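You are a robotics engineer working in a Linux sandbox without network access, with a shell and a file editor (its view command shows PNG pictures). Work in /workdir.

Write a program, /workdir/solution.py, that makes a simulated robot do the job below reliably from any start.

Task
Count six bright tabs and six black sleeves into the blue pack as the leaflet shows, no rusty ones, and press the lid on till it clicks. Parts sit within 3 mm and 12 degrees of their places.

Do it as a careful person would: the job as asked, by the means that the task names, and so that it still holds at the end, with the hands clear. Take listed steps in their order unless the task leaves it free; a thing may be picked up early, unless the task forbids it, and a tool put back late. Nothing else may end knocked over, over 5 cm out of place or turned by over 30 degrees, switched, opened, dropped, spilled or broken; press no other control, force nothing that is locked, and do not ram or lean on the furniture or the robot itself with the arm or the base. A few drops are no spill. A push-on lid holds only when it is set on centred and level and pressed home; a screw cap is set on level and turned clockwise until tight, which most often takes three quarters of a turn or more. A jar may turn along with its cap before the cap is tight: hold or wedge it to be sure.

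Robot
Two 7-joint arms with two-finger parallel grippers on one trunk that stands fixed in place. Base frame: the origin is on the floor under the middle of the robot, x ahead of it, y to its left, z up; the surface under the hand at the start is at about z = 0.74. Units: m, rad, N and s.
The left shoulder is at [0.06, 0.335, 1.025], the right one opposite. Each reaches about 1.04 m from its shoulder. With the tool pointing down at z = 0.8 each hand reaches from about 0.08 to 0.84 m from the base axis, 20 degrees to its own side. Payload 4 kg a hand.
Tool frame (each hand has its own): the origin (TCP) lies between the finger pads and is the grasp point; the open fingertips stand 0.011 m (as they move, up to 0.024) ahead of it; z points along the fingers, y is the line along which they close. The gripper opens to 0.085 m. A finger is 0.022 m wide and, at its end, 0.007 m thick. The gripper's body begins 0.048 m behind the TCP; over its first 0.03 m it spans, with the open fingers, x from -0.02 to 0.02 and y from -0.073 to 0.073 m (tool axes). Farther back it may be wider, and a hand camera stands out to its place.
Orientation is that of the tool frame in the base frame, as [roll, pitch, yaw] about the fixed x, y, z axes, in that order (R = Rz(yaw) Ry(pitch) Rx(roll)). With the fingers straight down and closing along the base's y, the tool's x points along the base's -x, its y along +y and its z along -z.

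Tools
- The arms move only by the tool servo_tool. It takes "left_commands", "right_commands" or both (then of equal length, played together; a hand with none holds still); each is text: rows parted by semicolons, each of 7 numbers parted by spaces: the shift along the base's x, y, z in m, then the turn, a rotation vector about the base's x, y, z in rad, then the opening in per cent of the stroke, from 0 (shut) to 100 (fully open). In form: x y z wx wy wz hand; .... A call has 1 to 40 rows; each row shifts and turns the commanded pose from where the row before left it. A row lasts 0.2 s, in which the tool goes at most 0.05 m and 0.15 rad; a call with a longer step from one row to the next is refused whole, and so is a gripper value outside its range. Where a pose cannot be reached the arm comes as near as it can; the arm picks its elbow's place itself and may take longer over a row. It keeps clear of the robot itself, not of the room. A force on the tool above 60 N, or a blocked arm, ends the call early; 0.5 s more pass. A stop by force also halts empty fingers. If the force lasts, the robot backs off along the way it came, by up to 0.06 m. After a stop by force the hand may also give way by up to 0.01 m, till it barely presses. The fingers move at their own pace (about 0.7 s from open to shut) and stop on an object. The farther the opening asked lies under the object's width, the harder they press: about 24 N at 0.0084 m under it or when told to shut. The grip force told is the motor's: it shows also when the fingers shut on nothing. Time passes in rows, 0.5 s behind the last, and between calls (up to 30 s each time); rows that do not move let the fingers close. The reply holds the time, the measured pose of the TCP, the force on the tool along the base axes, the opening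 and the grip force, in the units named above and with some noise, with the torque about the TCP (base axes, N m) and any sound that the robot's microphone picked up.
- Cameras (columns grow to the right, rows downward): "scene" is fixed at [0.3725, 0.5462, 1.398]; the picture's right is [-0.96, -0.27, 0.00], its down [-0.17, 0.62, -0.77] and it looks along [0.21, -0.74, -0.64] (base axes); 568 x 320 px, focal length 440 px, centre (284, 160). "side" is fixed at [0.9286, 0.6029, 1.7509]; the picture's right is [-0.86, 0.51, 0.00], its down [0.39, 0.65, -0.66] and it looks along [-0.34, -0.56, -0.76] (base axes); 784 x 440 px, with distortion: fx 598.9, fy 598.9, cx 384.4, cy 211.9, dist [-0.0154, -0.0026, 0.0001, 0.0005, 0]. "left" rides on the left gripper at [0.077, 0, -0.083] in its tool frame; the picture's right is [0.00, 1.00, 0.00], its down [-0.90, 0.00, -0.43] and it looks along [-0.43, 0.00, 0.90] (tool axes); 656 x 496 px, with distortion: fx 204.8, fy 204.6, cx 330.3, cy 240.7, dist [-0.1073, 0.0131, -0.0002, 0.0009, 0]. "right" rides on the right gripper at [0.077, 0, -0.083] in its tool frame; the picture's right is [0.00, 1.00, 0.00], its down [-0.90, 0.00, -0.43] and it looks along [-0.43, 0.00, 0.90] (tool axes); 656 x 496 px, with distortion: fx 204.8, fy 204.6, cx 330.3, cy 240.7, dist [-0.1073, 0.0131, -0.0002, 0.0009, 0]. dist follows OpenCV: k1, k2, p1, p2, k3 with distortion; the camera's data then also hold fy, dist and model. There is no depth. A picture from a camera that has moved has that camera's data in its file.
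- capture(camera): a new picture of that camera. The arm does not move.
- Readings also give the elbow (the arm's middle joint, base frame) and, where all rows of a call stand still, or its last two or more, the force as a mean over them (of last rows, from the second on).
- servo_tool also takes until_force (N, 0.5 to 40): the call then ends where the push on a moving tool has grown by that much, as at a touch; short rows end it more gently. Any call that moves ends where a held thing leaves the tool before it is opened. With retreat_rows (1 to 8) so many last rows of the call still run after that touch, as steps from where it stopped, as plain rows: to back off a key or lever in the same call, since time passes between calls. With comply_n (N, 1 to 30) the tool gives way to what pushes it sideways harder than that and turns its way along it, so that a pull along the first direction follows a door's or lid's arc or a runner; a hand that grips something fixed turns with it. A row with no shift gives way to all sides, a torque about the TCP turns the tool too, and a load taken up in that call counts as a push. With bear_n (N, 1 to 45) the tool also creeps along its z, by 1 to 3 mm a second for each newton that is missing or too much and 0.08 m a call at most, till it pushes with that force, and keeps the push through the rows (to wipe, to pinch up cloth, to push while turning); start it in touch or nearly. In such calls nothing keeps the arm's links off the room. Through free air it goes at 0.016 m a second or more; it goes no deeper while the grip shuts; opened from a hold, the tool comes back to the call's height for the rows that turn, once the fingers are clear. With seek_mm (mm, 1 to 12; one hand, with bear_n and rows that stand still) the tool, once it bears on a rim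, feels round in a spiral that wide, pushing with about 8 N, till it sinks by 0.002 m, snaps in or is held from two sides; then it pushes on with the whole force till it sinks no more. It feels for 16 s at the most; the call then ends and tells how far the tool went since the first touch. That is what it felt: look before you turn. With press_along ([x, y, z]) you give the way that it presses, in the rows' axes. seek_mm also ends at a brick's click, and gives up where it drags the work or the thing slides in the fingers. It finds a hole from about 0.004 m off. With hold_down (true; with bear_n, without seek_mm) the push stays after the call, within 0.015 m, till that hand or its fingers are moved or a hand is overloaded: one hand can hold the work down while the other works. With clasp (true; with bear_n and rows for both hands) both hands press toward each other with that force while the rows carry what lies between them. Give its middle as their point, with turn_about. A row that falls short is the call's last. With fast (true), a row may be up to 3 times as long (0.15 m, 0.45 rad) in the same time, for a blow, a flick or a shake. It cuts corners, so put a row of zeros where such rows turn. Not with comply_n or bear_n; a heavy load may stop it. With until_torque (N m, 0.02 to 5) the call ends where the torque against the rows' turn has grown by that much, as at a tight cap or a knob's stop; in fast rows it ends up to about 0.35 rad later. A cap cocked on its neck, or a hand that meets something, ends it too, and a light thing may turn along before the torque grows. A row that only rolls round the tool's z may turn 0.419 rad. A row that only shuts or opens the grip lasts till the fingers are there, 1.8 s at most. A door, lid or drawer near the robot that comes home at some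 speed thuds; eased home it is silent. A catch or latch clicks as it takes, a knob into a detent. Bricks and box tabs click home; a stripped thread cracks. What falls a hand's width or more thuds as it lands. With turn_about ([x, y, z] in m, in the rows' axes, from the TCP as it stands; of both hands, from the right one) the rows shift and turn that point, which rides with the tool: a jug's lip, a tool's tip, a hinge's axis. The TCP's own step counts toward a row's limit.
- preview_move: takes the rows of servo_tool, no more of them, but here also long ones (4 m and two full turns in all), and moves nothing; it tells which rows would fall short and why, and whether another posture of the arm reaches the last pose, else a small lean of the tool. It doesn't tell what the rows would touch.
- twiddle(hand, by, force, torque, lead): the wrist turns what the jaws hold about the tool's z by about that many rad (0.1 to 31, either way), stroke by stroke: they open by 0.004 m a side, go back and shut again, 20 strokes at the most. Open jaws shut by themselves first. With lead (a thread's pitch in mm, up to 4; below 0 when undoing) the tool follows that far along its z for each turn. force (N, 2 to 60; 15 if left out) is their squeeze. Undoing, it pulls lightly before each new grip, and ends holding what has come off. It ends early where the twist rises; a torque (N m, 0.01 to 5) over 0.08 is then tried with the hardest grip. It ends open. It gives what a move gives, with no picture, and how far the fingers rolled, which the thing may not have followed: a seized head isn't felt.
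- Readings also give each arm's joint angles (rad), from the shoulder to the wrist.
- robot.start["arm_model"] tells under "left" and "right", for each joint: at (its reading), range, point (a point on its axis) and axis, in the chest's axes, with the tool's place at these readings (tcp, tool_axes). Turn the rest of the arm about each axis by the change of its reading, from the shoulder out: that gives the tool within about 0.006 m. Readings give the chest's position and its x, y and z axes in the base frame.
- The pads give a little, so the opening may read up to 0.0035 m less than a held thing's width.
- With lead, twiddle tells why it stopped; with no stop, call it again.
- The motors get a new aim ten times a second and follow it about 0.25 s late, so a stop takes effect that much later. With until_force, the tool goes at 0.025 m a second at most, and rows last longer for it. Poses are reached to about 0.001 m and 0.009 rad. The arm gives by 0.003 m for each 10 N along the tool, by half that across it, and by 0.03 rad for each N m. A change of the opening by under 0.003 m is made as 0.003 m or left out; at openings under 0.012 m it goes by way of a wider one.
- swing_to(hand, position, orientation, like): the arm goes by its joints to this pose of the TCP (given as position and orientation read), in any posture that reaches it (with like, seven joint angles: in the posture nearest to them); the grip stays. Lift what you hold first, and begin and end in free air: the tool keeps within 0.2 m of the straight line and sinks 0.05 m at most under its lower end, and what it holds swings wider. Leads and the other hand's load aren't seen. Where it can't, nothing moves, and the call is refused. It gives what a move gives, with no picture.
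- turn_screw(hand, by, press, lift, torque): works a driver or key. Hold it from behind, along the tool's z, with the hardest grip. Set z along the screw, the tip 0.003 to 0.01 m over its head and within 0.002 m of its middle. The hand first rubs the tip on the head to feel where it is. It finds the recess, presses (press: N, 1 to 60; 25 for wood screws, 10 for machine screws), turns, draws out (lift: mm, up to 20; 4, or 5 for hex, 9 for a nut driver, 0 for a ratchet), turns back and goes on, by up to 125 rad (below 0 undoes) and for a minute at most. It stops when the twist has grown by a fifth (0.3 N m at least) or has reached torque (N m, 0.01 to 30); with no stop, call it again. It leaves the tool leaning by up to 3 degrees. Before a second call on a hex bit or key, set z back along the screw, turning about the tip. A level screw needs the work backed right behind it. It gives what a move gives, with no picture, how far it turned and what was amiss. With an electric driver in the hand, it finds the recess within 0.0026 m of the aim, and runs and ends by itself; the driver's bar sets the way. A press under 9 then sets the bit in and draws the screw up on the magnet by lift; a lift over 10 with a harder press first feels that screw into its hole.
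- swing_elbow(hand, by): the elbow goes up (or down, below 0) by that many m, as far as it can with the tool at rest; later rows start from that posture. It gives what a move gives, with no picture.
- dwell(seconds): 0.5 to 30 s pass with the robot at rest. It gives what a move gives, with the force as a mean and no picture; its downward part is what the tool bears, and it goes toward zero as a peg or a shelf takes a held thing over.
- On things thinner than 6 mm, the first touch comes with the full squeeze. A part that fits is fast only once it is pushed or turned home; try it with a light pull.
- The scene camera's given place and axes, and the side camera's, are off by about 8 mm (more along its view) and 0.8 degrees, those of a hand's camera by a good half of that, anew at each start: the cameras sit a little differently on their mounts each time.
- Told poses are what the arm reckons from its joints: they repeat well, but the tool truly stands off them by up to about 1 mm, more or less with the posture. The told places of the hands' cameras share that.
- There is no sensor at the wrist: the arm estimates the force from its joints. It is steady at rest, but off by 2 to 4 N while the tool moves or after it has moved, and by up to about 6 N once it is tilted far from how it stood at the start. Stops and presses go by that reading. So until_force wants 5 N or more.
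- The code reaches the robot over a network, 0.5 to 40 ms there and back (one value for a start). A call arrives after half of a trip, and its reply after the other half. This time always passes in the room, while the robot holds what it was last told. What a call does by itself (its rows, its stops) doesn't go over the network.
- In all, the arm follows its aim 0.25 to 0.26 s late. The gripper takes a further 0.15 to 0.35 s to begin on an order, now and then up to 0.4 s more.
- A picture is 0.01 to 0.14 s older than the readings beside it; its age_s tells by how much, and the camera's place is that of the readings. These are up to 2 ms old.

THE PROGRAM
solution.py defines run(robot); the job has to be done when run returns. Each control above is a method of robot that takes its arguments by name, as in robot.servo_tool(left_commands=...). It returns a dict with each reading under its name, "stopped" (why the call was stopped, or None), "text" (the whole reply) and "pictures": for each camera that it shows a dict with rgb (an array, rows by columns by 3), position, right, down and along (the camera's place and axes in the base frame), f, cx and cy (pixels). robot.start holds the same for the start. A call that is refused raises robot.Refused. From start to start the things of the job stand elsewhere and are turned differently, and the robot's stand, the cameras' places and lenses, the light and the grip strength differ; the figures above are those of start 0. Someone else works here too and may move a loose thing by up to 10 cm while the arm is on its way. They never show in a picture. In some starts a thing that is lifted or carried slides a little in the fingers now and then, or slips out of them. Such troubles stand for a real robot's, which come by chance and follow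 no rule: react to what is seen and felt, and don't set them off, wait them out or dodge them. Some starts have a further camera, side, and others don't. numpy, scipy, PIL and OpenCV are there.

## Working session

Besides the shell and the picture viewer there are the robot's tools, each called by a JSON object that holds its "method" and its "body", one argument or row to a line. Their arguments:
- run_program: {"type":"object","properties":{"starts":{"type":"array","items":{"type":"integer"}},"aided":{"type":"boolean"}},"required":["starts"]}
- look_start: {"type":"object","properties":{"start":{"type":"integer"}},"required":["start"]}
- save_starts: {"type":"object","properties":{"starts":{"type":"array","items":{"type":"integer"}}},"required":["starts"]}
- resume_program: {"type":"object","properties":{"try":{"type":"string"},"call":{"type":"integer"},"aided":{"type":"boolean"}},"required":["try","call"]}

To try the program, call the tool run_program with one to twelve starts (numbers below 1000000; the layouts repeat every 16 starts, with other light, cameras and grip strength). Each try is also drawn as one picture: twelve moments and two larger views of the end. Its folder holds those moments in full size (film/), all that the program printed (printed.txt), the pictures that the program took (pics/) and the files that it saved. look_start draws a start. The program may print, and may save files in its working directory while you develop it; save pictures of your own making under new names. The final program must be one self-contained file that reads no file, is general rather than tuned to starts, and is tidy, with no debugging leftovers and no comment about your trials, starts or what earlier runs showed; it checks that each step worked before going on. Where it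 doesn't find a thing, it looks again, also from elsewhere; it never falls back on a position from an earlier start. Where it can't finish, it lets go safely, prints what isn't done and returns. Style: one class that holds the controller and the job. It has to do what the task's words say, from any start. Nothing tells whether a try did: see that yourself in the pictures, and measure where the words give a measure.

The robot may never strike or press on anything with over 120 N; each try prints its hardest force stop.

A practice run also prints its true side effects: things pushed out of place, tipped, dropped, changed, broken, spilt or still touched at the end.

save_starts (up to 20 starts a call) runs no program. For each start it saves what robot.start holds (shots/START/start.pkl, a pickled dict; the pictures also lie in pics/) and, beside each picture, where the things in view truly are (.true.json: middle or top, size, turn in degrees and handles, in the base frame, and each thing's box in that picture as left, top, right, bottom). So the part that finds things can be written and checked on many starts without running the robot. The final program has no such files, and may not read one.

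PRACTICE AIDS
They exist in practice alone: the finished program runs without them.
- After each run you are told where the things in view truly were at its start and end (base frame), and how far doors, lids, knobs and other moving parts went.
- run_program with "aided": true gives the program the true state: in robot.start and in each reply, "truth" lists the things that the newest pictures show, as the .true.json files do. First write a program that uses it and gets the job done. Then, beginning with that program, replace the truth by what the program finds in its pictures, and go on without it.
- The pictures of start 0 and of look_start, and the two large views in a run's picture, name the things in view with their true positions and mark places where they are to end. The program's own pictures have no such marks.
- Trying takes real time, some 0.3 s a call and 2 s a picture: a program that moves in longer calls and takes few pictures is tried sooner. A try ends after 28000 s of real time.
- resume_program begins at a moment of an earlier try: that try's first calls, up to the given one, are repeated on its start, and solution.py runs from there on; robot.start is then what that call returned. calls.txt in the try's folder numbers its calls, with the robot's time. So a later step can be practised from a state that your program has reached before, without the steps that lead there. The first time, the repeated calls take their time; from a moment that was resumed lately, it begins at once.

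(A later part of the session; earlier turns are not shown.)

{"method": "run_program", "body": {
  "starts": [17,18,19,20,21,23,24,26,28,29,30,31],
  "aided": true
}}

```text
start 17: the program ran to its end; ended at 109 s after 71 calls; force stops 0; side effects: none; picture: runs/006_start17/film.png
truly, at the start (base frame, m): bright steel tab middle [0.587, 0.211, 0.764], turned -86.0 degrees; black plastic sleeve middle [0.694, 0.15, 0.759], turned 138.0 degrees; bright steel tab middle [0.594, 0.103, 0.764], turned -86.0 degrees; black plastic sleeve middle [0.519, 0.13, 0.759], turned 156.0 degrees; bright steel tab middle [0.641, 0.16, 0.764], turned -86.0 degrees; black plastic sleeve middle [0.509, -0.04, 0.75], turned 109.0 degrees; black plastic sleeve middle [0.757, -0.089, 0.75], turned 66.0 degrees; bright steel tab middle [0.613, -0.194, 0.764], turned -86.0 degrees; bright steel tab middle [0.616, -0.23, 0.764], turned -86.0 degrees; black plastic sleeve middle [0.743, -0.212, 0.759], turned -94.0 degrees; black plastic sleeve middle [0.541, -0.137, 0.759], turned 25.0 degrees; bright steel tab middle [0.667, -0.245, 0.764], turned -86.0 degrees; clear pack lid middle [0.713, 0.008, 0.765], turned -84.0 degrees; rusty reject tab middle [0.592, 0.139, 0.764], turned -86.0 degrees; rusty reject tab middle [0.662, -0.173, 0.764], turned -86.0 degrees; blue pack middle [0.608, -0.027, 0.755], turned -86.0 degrees
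truly, at the end (base frame, m): bright steel tab middle [0.587, 0.211, 0.764], turned -86.0 degrees; black plastic sleeve middle [0.694, 0.15, 0.759], turned 138.0 degrees; bright steel tab middle [0.594, 0.103, 0.764], turned -86.0 degrees; black plastic sleeve middle [0.519, 0.13, 0.759], turned 156.0 degrees; bright steel tab middle [0.641, 0.16, 0.764], turned -86.0 degrees; black plastic sleeve middle [0.509, -0.04, 0.75], turned 109.0 degrees; black plastic sleeve middle [0.757, -0.089, 0.75], turned 66.0 degrees; bright steel tab middle [0.613, -0.194, 0.764], turned -86.0 degrees; bright steel tab middle [0.616, -0.23, 0.764], turned -86.0 degrees; black plastic sleeve middle [0.743, -0.212, 0.759], turned -94.0 degrees; black plastic sleeve middle [0.541, -0.137, 0.759], turned 25.0 degrees; bright steel tab middle [0.667, -0.245, 0.764], turned -86.0 degrees; clear pack lid middle [0.713, 0.008, 0.765], turned -84.0 degrees; rusty reject tab middle [0.592, 0.139, 0.764], turned -86.0 degrees; rusty reject tab middle [0.662, -0.173, 0.764], turned -86.0 degrees; blue pack middle [0.608, -0.027, 0.755], turned -86.0 degrees
101.33096885681152

start 18: the program ran to its end; ended at 99 s after 70 calls; force stops 0; side effects: none; picture: runs/006_start18/film.png
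truly, at the start (base frame, m): bright steel tab middle [0.575, 0.194, 0.764], turned -91.0 degrees; black plastic sleeve middle [0.501, -0.038, 0.759], turned 55.0 degrees; bright steel tab middle [0.572, 0.086, 0.764], turned -91.0 degrees; black plastic sleeve middle [0.501, 0.131, 0.759], turned 77.0 degrees; bright steel tab middle [0.623, 0.139, 0.764], turned -91.0 degrees; black plastic sleeve middle [0.52, 0.099, 0.759], turned -126.0 degrees; black plastic sleeve middle [0.595, 0.059, 0.759], turned -71.0 degrees; bright steel tab middle [0.566, -0.212, 0.764], turned -91.0 degrees; bright steel tab middle [0.565, -0.248, 0.764], turned -91.0 degrees; black plastic sleeve middle [0.519, -0.258, 0.759], turned 94.0 degrees; black plastic sleeve middle [0.747, -0.114, 0.75], turned 22.0 degrees; clear pack lid middle [0.673, -0.006, 0.765], turned 71.0 degrees; rusty reject tab middle [0.616, -0.195, 0.764], turned -91.0 degrees; rusty reject tab middle [0.573, 0.122, 0.764], turned -91.0 degrees; blue pack middle [0.575, -0.045, 0.755], turned -91.0 degrees; counting work board middle [0.604, -0.046, 0.75], turned -91.0 degrees
truly, at the end (base frame, m): black plastic sleeve middle [0.501, -0.038, 0.759], turned 55.0 degrees; bright steel tab middle [0.572, 0.086, 0.764], turned -91.0 degrees; black plastic sleeve middle [0.501, 0.131, 0.759], turned 77.0 degrees; black plastic sleeve middle [0.52, 0.099, 0.759], turned -126.0 degrees; black plastic sleeve middle [0.595, 0.059, 0.759], turned -71.0 degrees; bright steel tab middle [0.566, -0.212, 0.764], turned -91.0 degrees; bright steel tab middle [0.565, -0.248, 0.764], turned -91.0 degrees; black plastic sleeve middle [0.519, -0.258, 0.759], turned 94.0 degrees; black plastic sleeve middle [0.747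, -0.114, 0.75], turned 22.0 degrees; bright steel tab middle [0.615, -0.267, 0.764], turned -91.0 degrees; clear pack lid middle [0.673, -0.006, 0.765], turned 71.0 degrees; rusty reject tab middle [0.573, 0.122, 0.764], turned -91.0 degrees; rusty reject tab middle [0.616, -0.195, 0.764], turned -91.0 degrees; blue pack middle [0.575, -0.045, 0.755], turned -91.0 degrees; counting work board middle [0.604, -0.046, 0.75], turned -91.0 degrees
90.96337175369263

start 19: the program ran to its end; ended at 102 s after 70 calls; force stops 0; side effects: none; picture: runs/006_start19/film.png
truly, at the start (base frame, m): bright steel tab middle [0.587, 0.246, 0.764], turned -88.0 degrees; black plastic sleeve middle [0.717, 0.15, 0.759], turned 0.0 degrees; bright steel tab middle [0.59, 0.138, 0.764], turned -88.0 degrees; black plastic sleeve middle [0.541, 0.19, 0.759], turned 26.0 degrees; bright steel tab middle [0.638, 0.193, 0.764], turned -88.0 degrees; black plastic sleeve middle [0.693, 0.137, 0.759], turned -17.0 degrees; black plastic sleeve middle [0.666, 0.183, 0.759], turned -100.0 degrees; black plastic sleeve middle [0.693, -0.245, 0.759], turned 47.0 degrees; black plastic sleeve middle [0.541, -0.211, 0.759], turned -29.0 degrees; clear pack lid middle [0.739, -0.085, 0.765], turned 84.0 degrees; rusty reject tab middle [0.589, 0.174, 0.764], turned -88.0 degrees; blue pack middle [0.598, 0.007, 0.755], turned -88.0 degrees; counting work board middle [0.628, 0.008, 0.75], turned -88.0 degrees; counted pack leaflet middle [0.891, -0.024, 0.873], turned -88.0 degrees
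truly, at the end (base frame, m): bright steel tab middle [0.587, 0.246, 0.764], turned -88.0 degrees; black plastic sleeve middle [0.717, 0.15, 0.759], turned 0.0 degrees; bright steel tab middle [0.59, 0.138, 0.764], turned -88.0 degrees; black plastic sleeve middle [0.541, 0.19, 0.759], turned 26.0 degrees; bright steel tab middle [0.638, 0.193, 0.764], turned -88.0 degrees; black plastic sleeve middle [0.693, 0.137, 0.759], turned -17.0 degrees; black plastic sleeve middle [0.666, 0.183, 0.759], turned -100.0 degrees; bright steel tab middle [0.598, -0.16, 0.764], turned -88.0 degrees; bright steel tab middle [0.599, -0.196, 0.764], turned -88.0 degrees; black plastic sleeve middle [0.693, -0.245, 0.759], turned 47.0 degrees; black plastic sleeve middle [0.541, -0.211, 0.759], turned -29.0 degrees; bright steel tab middle [0.649, -0.213, 0.764], turned -88.0 degrees; clear pack lid middle [0.739, -0.085, 0.765], turned 84.0 degrees; rusty reject tab middle [0.589, 0.174, 0.764], turned -88.0 degrees; rusty reject tab middle [0.647, -0.141, 0.764], turned -88.0 degrees; blue pack middle [0.598, 0.007, 0.755], turned -88.0 degrees
98.91694903373718

start 20: the program ran to its end; ended at 121 s after 76 calls; force stops 0; side effects: none; picture: runs/006_start20/film.png
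truly, at the start (base frame, m): bright steel tab middle [0.686, 0.121, 0.764], turned -97.0 degrees; black plastic sleeve middle [0.781, 0.182, 0.75], turned -172.0 degrees; bright steel tab middle [0.673, 0.013, 0.764], turned -97.0 degrees; black plastic sleeve middle [0.835, 0.04, 0.744], turned 83.0 degrees; bright steel tab middle [0.729, 0.061, 0.764], turned -97.0 degrees; black plastic sleeve middle [0.606, -0.131, 0.759], turned -149.0 degrees; black plastic sleeve middle [0.617, -0.217, 0.759], turned -86.0 degrees; bright steel tab middle [0.639, -0.283, 0.764], turned -97.0 degrees; bright steel tab middle [0.635, -0.318, 0.764], turned -97.0 degrees; black plastic sleeve middle [0.623, -0.06, 0.759], turned -27.0 degrees; black plastic sleeve middle [0.708, -0.021, 0.759], turned -9.0 degrees; bright steel tab middle [0.683, -0.342, 0.764], turned -97.0 degrees; clear pack lid middle [0.767, -0.228, 0.765], turned -108.0 degrees; rusty reject tab middle [0.691, -0.27, 0.764], turned -97.0 degrees; blue pack middle [0.663, -0.117, 0.755], turned -97.0 degrees; counting work board middle [0.693, -0.121, 0.75], turned -97.0 degrees
truly, at the end (base frame, m): bright steel tab middle [0.686, 0.121, 0.764], turned -97.0 degrees; black plastic sleeve middle [0.781, 0.182, 0.75], turned -172.0 degrees; bright steel tab middle [0.673, 0.013, 0.764], turned -97.0 degrees; black plastic sleeve middle [0.835, 0.04, 0.744], turned 83.0 degrees; bright steel tab middle [0.729, 0.061, 0.764], turned -97.0 degrees; black plastic sleeve middle [0.606, -0.131, 0.759], turned -149.0 degrees; black plastic sleeve middle [0.617, -0.217, 0.759], turned -86.0 degrees; bright steel tab middle [0.639, -0.283, 0.764], turned -97.0 degrees; bright steel tab middle [0.635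, -0.318, 0.764], turned -97.0 degrees; black plastic sleeve middle [0.623, -0.06, 0.759], turned -27.0 degrees; black plastic sleeve middle [0.708, -0.021, 0.759], turned -9.0 degrees; bright steel tab middle [0.683, -0.342, 0.764], turned -97.0 degrees; clear pack lid middle [0.767, -0.228, 0.765], turned -108.0 degrees; rusty reject tab middle [0.691, -0.27, 0.764], turned -97.0 degrees; blue pack middle [0.663, -0.117, 0.755], turned -97.0 degrees; counting work board middle [0.693, -0.121, 0.75], turned -97.0 degrees
103.96783661842346

start 21: the program ran to its end; ended at 108 s after 72 calls; force stops 0; side effects: none; picture: runs/006_start21/film.png
truly, at the start (base frame, m): black plastic sleeve middle [0.572, 0.193, 0.75], turned 83.0 degrees; black plastic sleeve middle [0.599, 0.083, 0.759], turned 120.0 degrees; black plastic sleeve middle [0.829, 0.132, 0.75], turned -53.0 degrees; black plastic sleeve middle [0.635, -0.178, 0.759], turned 126.0 degrees; black plastic sleeve middle [0.774, -0.233, 0.759], turned 84.0 degrees; black plastic sleeve middle [0.585, -0.038, 0.75], turned 4.0 degrees; clear pack lid middle [0.774, -0.001, 0.765], turned -87.0 degrees; blue pack middle [0.682, -0.005, 0.755], turned -87.0 degrees
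truly, at the end (base frame, m): black plastic sleeve middle [0.572, 0.193, 0.75], turned 83.0 degrees; black plastic sleeve middle [0.599, 0.083, 0.759], turned 120.0 degrees; black plastic sleeve middle [0.829, 0.132, 0.75], turned -53.0 degrees; black plastic sleeve middle [0.635, -0.178, 0.759], turned 126.0 degrees; bright steel tab middle [0.684, -0.172, 0.764], turned -87.0 degrees; bright steel tab middle [0.686, -0.208, 0.764], turned -87.0 degrees; black plastic sleeve middle [0.774, -0.233, 0.759], turned 84.0 degrees; black plastic sleeve middle [0.585, -0.038, 0.75], turned 4.0 degrees; bright steel tab middle [0.737, -0.224, 0.764], turned -87.0 degrees; clear pack lid middle [0.774, -0.001, 0.765], turned -87.0 degrees; rusty reject tab middle [0.733, -0.152, 0.764], turned -87.0 degrees
92.1003828048706

start 23: the program ran to its end; ended at 112 s after 73 calls; force stops 0; side effects: none; picture: runs/006_start23/film.png
truly, at the start (base frame, m): bright steel tab middle [0.625, 0.154, 0.764], turned -87.0 degrees; black plastic sleeve middle [0.716, -0.181, 0.759], turned 138.0 degrees; bright steel tab middle [0.63, 0.046, 0.764], turned -87.0 degrees; black plastic sleeve middle [0.581, 0.122, 0.759], turned -34.0 degrees; bright steel tab middle [0.677, 0.103, 0.764], turned -87.0 degrees; black plastic sleeve middle [0.619, 0.21, 0.75], turned 179.0 degrees; black plastic sleeve middle [0.796, -0.226, 0.75], turned -82.0 degrees; bright steel tab middle [0.644, -0.251, 0.764], turned -87.0 degrees; bright steel tab middle [0.646, -0.287, 0.764], turned -87.0 degrees; black plastic sleeve middle [0.545, -0.014, 0.744], turned 93.0 degrees; black plastic sleeve middle [0.583, -0.322, 0.759], turned 17.0 degrees; bright steel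 tab middle [0.696, -0.303, 0.764], turned -87.0 degrees; clear pack lid middle [0.756, -0.059, 0.765], turned -106.0 degrees; rusty reject tab middle [0.628, 0.082, 0.764], turned -87.0 degrees; rusty reject tab middle [0.693, -0.231, 0.764], turned -87.0 degrees; blue pack middle [0.641, -0.084, 0.755], turned -87.0 degrees
truly, at the end (base frame, m): bright steel tab middle [0.625, 0.154, 0.764], turned -87.0 degrees; black plastic sleeve middle [0.716, -0.181, 0.759], turned 138.0 degrees; bright steel tab middle [0.63, 0.046, 0.764], turned -87.0 degrees; black plastic sleeve middle [0.581, 0.122, 0.759], turned -34.0 degrees; bright steel tab middle [0.677, 0.103, 0.764], turned -87.0 degrees; black plastic sleeve middle [0.619, 0.21, 0.75], turned 179.0 degrees; black plastic sleeve middle [0.796, -0.226, 0.75], turned -82.0 degrees; bright steel tab middle [0.644, -0.251, 0.764], turned -87.0 degrees; bright steel tab middle [0.646, -0.287, 0.764], turned -87.0 degrees; black plastic sleeve middle [0.545, -0.014, 0.744], turned 93.0 degrees; black plastic sleeve middle [0.583, -0.322, 0.759], turned 17.0 degrees; bright steel tab middle [0.696, -0.303, 0.764], turned -87.0 degrees; clear pack lid middle [0.756, -0.059, 0.765], turned -106.0 degrees; rusty reject tab middle [0.693, -0.231, 0.764], turned -87.0 degrees; rusty reject tab middle [0.628, 0.082, 0.764], turned -87.0 degrees; blue pack middle [0.641, -0.084, 0.755], turned -87.0 degrees
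100.94954800605774

start 24: the program ran to its end; ended at 103 s after 72 calls; force stops 0; side effects: none; picture: runs/006_start24/film.png
truly, at the start (base frame, m): bright steel tab middle [0.681, 0.189, 0.764], turned -94.0 degrees; black plastic sleeve middle [0.761, 0.214, 0.759], turned -133.0 degrees; bright steel tab middle [0.673, 0.081, 0.764], turned -94.0 degrees; black plastic sleeve middle [0.584, 0.213, 0.75], turned 67.0 degrees; black plastic sleeve middle [0.63, -0.209, 0.759], turned -84.0 degrees; black plastic sleeve middle [0.559, -0.284, 0.75], turned 54.0 degrees; bright steel tab middle [0.652, -0.216, 0.764], turned -94.0 degrees; bright steel tab middle [0.649, -0.252, 0.764], turned -94.0 degrees; black plastic sleeve middle [0.832, -0.049, 0.75], turned -48.0 degrees; black plastic sleeve middle [0.644, -0.328, 0.75], turned 35.0 degrees; bright steel tab middle [0.698, -0.273, 0.764], turned -94.0 degrees; clear pack lid middle [0.761, -0.056, 0.765], turned -94.0 degrees; rusty reject tab middle [0.703, -0.201, 0.764], turned -94.0 degrees; blue pack middle [0.669, -0.05, 0.755], turned -94.0 degrees; counting work board middle [0.699, -0.052, 0.75], turned -94.0 degrees
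truly, at the end (base frame, m): bright steel tab middle [0.681, 0.189, 0.764], turned -94.0 degrees; black plastic sleeve middle [0.761, 0.214, 0.759], turned -133.0 degrees; bright steel tab middle [0.673, 0.081, 0.764], turned -94.0 degrees; black plastic sleeve middle [0.584, 0.213, 0.75], turned 67.0 degrees; bright steel tab middle [0.727, 0.132, 0.764], turned -94.0 degrees; black plastic sleeve middle [0.63, -0.209, 0.759], turned -84.0 degrees; black plastic sleeve middle [0.559, -0.284, 0.75], turned 54.0 degrees; bright steel tab middle [0.652, -0.216, 0.764], turned -94.0 degrees; bright steel tab middle [0.649, -0.252, 0.764], turned -94.0 degrees; black plastic sleeve middle [0.832, -0.049, 0.75], turned -48.0 degrees; black plastic sleeve middle [0.644, -0.328, 0.75], turned 35.0 degrees; bright steel tab middle [0.698, -0.273, 0.764], turned -94.0 degrees; clear pack lid middle [0.761, -0.056, 0.765], turned -94.0 degrees; rusty reject tab middle [0.703, -0.201, 0.764], turned -94.0 degrees; rusty reject tab middle [0.676, 0.117, 0.764], turned -94.0 degrees; blue pack middle [0.669, -0.05, 0.755], turned -94.0 degrees
98.53985857963562

start 26: the program ran to its end; ended at 117 s after 74 calls; force stops 0; side effects: none; picture: runs/006_start26/film.png
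truly, at the start (base frame, m): black plastic sleeve middle [0.761, 0.104, 0.759], turned 126.0 degrees; bright steel tab middle [0.673, 0.027, 0.764], turned -94.0 degrees; black plastic sleeve middle [0.575, -0.004, 0.75], turned 178.0 degrees; black plastic sleeve middle [0.775, 0.022, 0.759], turned 129.0 degrees; black plastic sleeve middle [0.587, -0.336, 0.759], turned -50.0 degrees; bright steel tab middle [0.654, -0.27, 0.764], turned -94.0 degrees; bright steel tab middle [0.651, -0.306, 0.764], turned -94.0 degrees; black plastic sleeve middle [0.654, -0.205, 0.759], turned 48.0 degrees; black plastic sleeve middle [0.682, -0.426, 0.75], turned -119.0 degrees; bright steel tab middle [0.7, -0.327, 0.764], turned -94.0 degrees; clear pack lid middle [0.786, -0.21, 0.765], turned 86.0 degrees; rusty reject tab middle [0.705, -0.255, 0.764], turned -94.0 degrees; blue pack middle [0.67, -0.104, 0.755], turned -94.0 degrees; counting work board middle [0.7, -0.106, 0.75], turned -94.0 degrees
truly, at the end (base frame, m): black plastic sleeve middle [0.761, 0.104, 0.759], turned 126.0 degrees; black plastic sleeve middle [0.575, -0.004, 0.75], turned 178.0 degrees; bright steel tab middle [0.727, 0.078, 0.764], turned -94.0 degrees; black plastic sleeve middle [0.775, 0.022, 0.759], turned 129.0 degrees; black plastic sleeve middle [0.587, -0.336, 0.759], turned -50.0 degrees; bright steel tab middle [0.654, -0.27, 0.764], turned -94.0 degrees; bright steel tab middle [0.651, -0.306, 0.764], turned -94.0 degrees; black plastic sleeve middle [0.654, -0.205, 0.759], turned 48.0 degrees; black plastic sleeve middle [0.682, -0.426, 0.75], turned -119.0 degrees; bright steel tab middle [0.7, -0.327, 0.764], turned -94.0 degrees; clear pack lid middle [0.786,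 -0.21, 0.765], turned 86.0 degrees; rusty reject tab middle [0.705, -0.255, 0.764], turned -94.0 degrees; blue pack middle [0.67, -0.104, 0.755], turned -94.0 degrees; counting work board middle [0.7, -0.106, 0.75], turned -94.0 degrees
99.3893187046051

start 28: the program ran to its end; ended at 110 s after 74 calls; force stops 0; side effects: none; picture: runs/006_start28/film.png
truly, at the start (base frame, m): bright steel tab middle [0.676, 0.25, 0.764], turned -89.0 degrees; black plastic sleeve middle [0.627, 0.21, 0.759], turned 17.0 degrees; bright steel tab middle [0.678, 0.142, 0.764], turned -89.0 degrees; black plastic sleeve middle [0.625, 0.185, 0.759], turned -101.0 degrees; bright steel tab middle [0.727, 0.197, 0.764], turned -89.0 degrees; black plastic sleeve middle [0.836, 0.085, 0.744], turned 90.0 degrees; black plastic sleeve middle [0.769, -0.269, 0.744], turned 10.0 degrees; bright steel tab middle [0.685, -0.156, 0.764], turned -89.0 degrees; bright steel tab middle [0.686, -0.192, 0.764], turned -89.0 degrees; black plastic sleeve middle [0.596, -0.178, 0.75], turned -2.0 degrees; black plastic sleeve middle [0.692, -0.286, 0.75], turned -116.0 degrees; bright steel tab middle [0.736, -0.209, 0.764], turned -89.0 degrees; clear pack lid middle [0.781, 0.208, 0.765], turned 88.0 degrees; rusty reject tab middle [0.677, 0.178, 0.764], turned -89.0 degrees; blue pack middle [0.686, 0.011, 0.755], turned -89.0 degrees; counting work board middle [0.716, 0.012, 0.75], turned -89.0 degrees
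truly, at the end (base frame, m): bright steel tab middle [0.676, 0.25, 0.764], turned -89.0 degrees; black plastic sleeve middle [0.627, 0.21, 0.759], turned 17.0 degrees; bright steel tab middle [0.678, 0.142, 0.764], turned -89.0 degrees; black plastic sleeve middle [0.625, 0.185, 0.759], turned -101.0 degrees; bright steel tab middle [0.727, 0.197, 0.764], turned -89.0 degrees; black plastic sleeve middle [0.836, 0.085, 0.744], turned 90.0 degrees; black plastic sleeve middle [0.769, -0.269, 0.744], turned 10.0 degrees; bright steel tab middle [0.685, -0.156, 0.764], turned -89.0 degrees; bright steel tab middle [0.686, -0.192, 0.764], turned -89.0 degrees; black plastic sleeve middle [0.596, -0.178, 0.75], turned -2.0 degrees; black plastic sleeve middle [0.692, -0.286, 0.75], turned -116.0 degrees; bright steel tab middle [0.736, -0.209, 0.764], turned -89.0 degrees; clear pack lid middle [0.781, 0.208, 0.765], turned 88.0 degrees; rusty reject tab middle [0.677, 0.178, 0.764], turned -89.0 degrees; rusty reject tab middle [0.735, -0.137, 0.764], turned -89.0 degrees
102.41387820243835

start 29: the program ran to its end; ended at 100 s after 70 calls; force stops 0; side effects: none; picture: runs/006_start29/film.png
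truly, at the start (base frame, m): black plastic sleeve middle [0.754, 0.088, 0.759], turned 129.0 degrees; black plastic sleeve middle [0.518, 0.024, 0.75], turned -90.0 degrees; black plastic sleeve middle [0.591, 0.09, 0.759], turned -39.0 degrees; black plastic sleeve middle [0.781, -0.238, 0.759], turned -12.0 degrees; black plastic sleeve middle [0.616, -0.206, 0.759], turned 94.0 degrees; black plastic sleeve middle [0.563, -0.173, 0.75], turned -64.0 degrees; clear pack lid middle [0.773, -0.097, 0.765], turned -105.0 degrees; blue pack middle [0.637, -0.005, 0.755], turned -84.0 degrees; counting work board middle [0.667, -0.001, 0.75], turned -84.0 degrees
truly, at the end (base frame, m): bright steel tab middle [0.605, 0.232, 0.764], turned -84.0 degrees; black plastic sleeve middle [0.754, 0.088, 0.759], turned 129.0 degrees; bright steel tab middle [0.617, 0.125, 0.764], turned -84.0 degrees; black plastic sleeve middle [0.518, 0.024, 0.75], turned -90.0 degrees; bright steel tab middle [0.661, 0.184, 0.764], turned -84.0 degrees; black plastic sleeve middle [0.591, 0.09, 0.759], turned -39.0 degrees; black plastic sleeve middle [0.781, -0.238, 0.759], turned -12.0 degrees; bright steel tab middle [0.651, -0.171, 0.764], turned -84.0 degrees; bright steel tab middle [0.655, -0.207, 0.764], turned -84.0 degrees; black plastic sleeve middle [0.616, -0.206, 0.759], turned 94.0 degrees; black plastic sleeve middle [0.563, -0.173, 0.75], turned -64.0 degrees; bright steel tab middle [0.707, -0.219, 0.764], turned -84.0 degrees; clear pack lid middle [0.773, -0.097, 0.765], turned -105.0 degrees; rusty reject tab middle [0.613, 0.161, 0.764], turned -84.0 degrees; rusty reject tab middle [0.699, -0.148, 0.764], turned -84.0 degrees; blue pack middle [0.637, -0.005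, 0.755], turned -84.0 degrees
86.37216663360596

start 30: the program ran to its end; ended at 105 s after 70 calls; force stops 0; side effects: none; picture: runs/006_start30/film.png
truly, at the start (base frame, m): bright steel tab middle [0.585, 0.179, 0.764], turned -93.0 degrees; black plastic sleeve middle [0.52, 0.233, 0.75], turned -85.0 degrees; bright steel tab middle [0.58, 0.071, 0.764], turned -93.0 degrees; black plastic sleeve middle [0.523, 0.2, 0.759], turned 135.0 degrees; bright steel tab middle [0.632, 0.122, 0.764], turned -93.0 degrees; black plastic sleeve middle [0.546, -0.158, 0.759], turned 28.0 degrees; black plastic sleeve middle [0.567, -0.359, 0.75], turned -67.0 degrees; black plastic sleeve middle [0.707, -0.06, 0.759], turned 169.0 degrees; black plastic sleeve middle [0.68, 0.042, 0.759], turned 39.0 degrees; clear pack lid middle [0.511, 0.022, 0.765], turned 88.0 degrees; rusty reject tab middle [0.616, -0.211, 0.764], turned -93.0 degrees; rusty reject tab middle [0.581, 0.107, 0.764], turned -93.0 degrees; blue pack middle [0.579, -0.06, 0.755], turned -93.0 degrees; counting work board middle [0.608, -0.062, 0.75], turned -93.0 degrees; counted pack leaflet middle [0.844, -0.051, 0.873], turned -92.0 degrees
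truly, at the end (base frame, m): bright steel tab middle [0.585, 0.179, 0.764], turned -93.0 degrees; black plastic sleeve middle [0.52, 0.233, 0.75], turned -85.0 degrees; bright steel tab middle [0.58, 0.071, 0.764], turned -93.0 degrees; black plastic sleeve middle [0.523, 0.2, 0.759], turned 135.0 degrees; bright steel tab middle [0.632, 0.122, 0.764], turned -93.0 degrees; black plastic sleeve middle [0.546, -0.158, 0.759], turned 28.0 degrees; black plastic sleeve middle [0.567, -0.359, 0.75], turned -67.0 degrees; bright steel tab middle [0.566, -0.227, 0.764], turned -93.0 degrees; bright steel tab middle [0.564, -0.263, 0.764], turned -93.0 degrees; black plastic sleeve middle [0.707, -0.06, 0.759], turned 169.0 degrees; black plastic sleeve middle [0.68, 0.042, 0.759], turned 39.0 degrees; bright steel tab middle [0.613, -0.283, 0.764], turned -93.0 degrees; clear pack lid middle [0.511, 0.022, 0.765], turned 88.0 degrees; rusty reject tab middle [0.616, -0.211, 0.764], turned -93.0 degrees; rusty reject tab middle [0.581, 0.107, 0.764], turned -93.0 degrees; blue pack middle [0.579, -0.06, 0.755], turned -93.0 degrees
97.05381727218628

start 31: the program ran to its end; ended at 113 s after 70 calls; force stops 0; side effects: none; picture: runs/006_start31/film.png
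truly, at the start (base frame, m): bright steel tab middle [0.582, 0.148, 0.764], turned -90.0 degrees; black plastic sleeve middle [0.656, 0.191, 0.75], turned 158.0 degrees; bright steel tab middle [0.581, 0.04, 0.764], turned -90.0 degrees; black plastic sleeve middle [0.541, 0.003, 0.759], turned -5.0 degrees; bright steel tab middle [0.632, 0.094, 0.764], turned -90.0 degrees; black plastic sleeve middle [0.676, -0.081, 0.759], turned 92.0 degrees; black plastic sleeve middle [0.581, -0.373, 0.744], turned -155.0 degrees; bright steel tab middle [0.579, -0.258, 0.764], turned -90.0 degrees; bright steel tab middle [0.578, -0.294, 0.764], turned -90.0 degrees; black plastic sleeve middle [0.481, -0.135, 0.75], turned 153.0 degrees; black plastic sleeve middle [0.74, 0.012, 0.75], turned -20.0 degrees; bright steel tab middle [0.628, -0.312, 0.764], turned -90.0 degrees; clear pack lid middle [0.705, -0.21, 0.765], turned -113.0 degrees; rusty reject tab middle [0.582, 0.076, 0.764], turned -90.0 degrees; blue pack middle [0.585, -0.091, 0.755], turned -90.0 degrees; counting work board middle [0.615, -0.091, 0.75], turned -90.0 degrees
truly, at the end (base frame, m): bright steel tab middle [0.582, 0.148, 0.764], turned -90.0 degrees; black plastic sleeve middle [0.656, 0.191, 0.75], turned 158.0 degrees; bright steel tab middle [0.581, 0.04, 0.764], turned -90.0 degrees; black plastic sleeve middle [0.541, 0.003, 0.759], turned -5.0 degrees; bright steel tab middle [0.632, 0.094, 0.764], turned -90.0 degrees; black plastic sleeve middle [0.676, -0.081, 0.759], turned 92.0 degrees; black plastic sleeve middle [0.581, -0.373, 0.744], turned -155.0 degrees; bright steel tab middle [0.579, -0.258, 0.764], turned -90.0 degrees; bright steel tab middle [0.578, -0.294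, 0.764], turned -90.0 degrees; black plastic sleeve middle [0.481, -0.135, 0.75], turned 153.0 degrees; black plastic sleeve middle [0.74, 0.012, 0.75], turned -20.0 degrees; bright steel tab middle [0.628, -0.312, 0.764], turned -90.0 degrees; clear pack lid middle [0.705, -0.21, 0.765], turned -113.0 degrees; rusty reject tab middle [0.629, -0.24, 0.764], turned -90.0 degrees; rusty reject tab middle [0.582, 0.076, 0.764], turned -90.0 degrees; blue pack middle [0.585, -0.091, 0.755], turned -90.0 degrees
103.25507807731628
```

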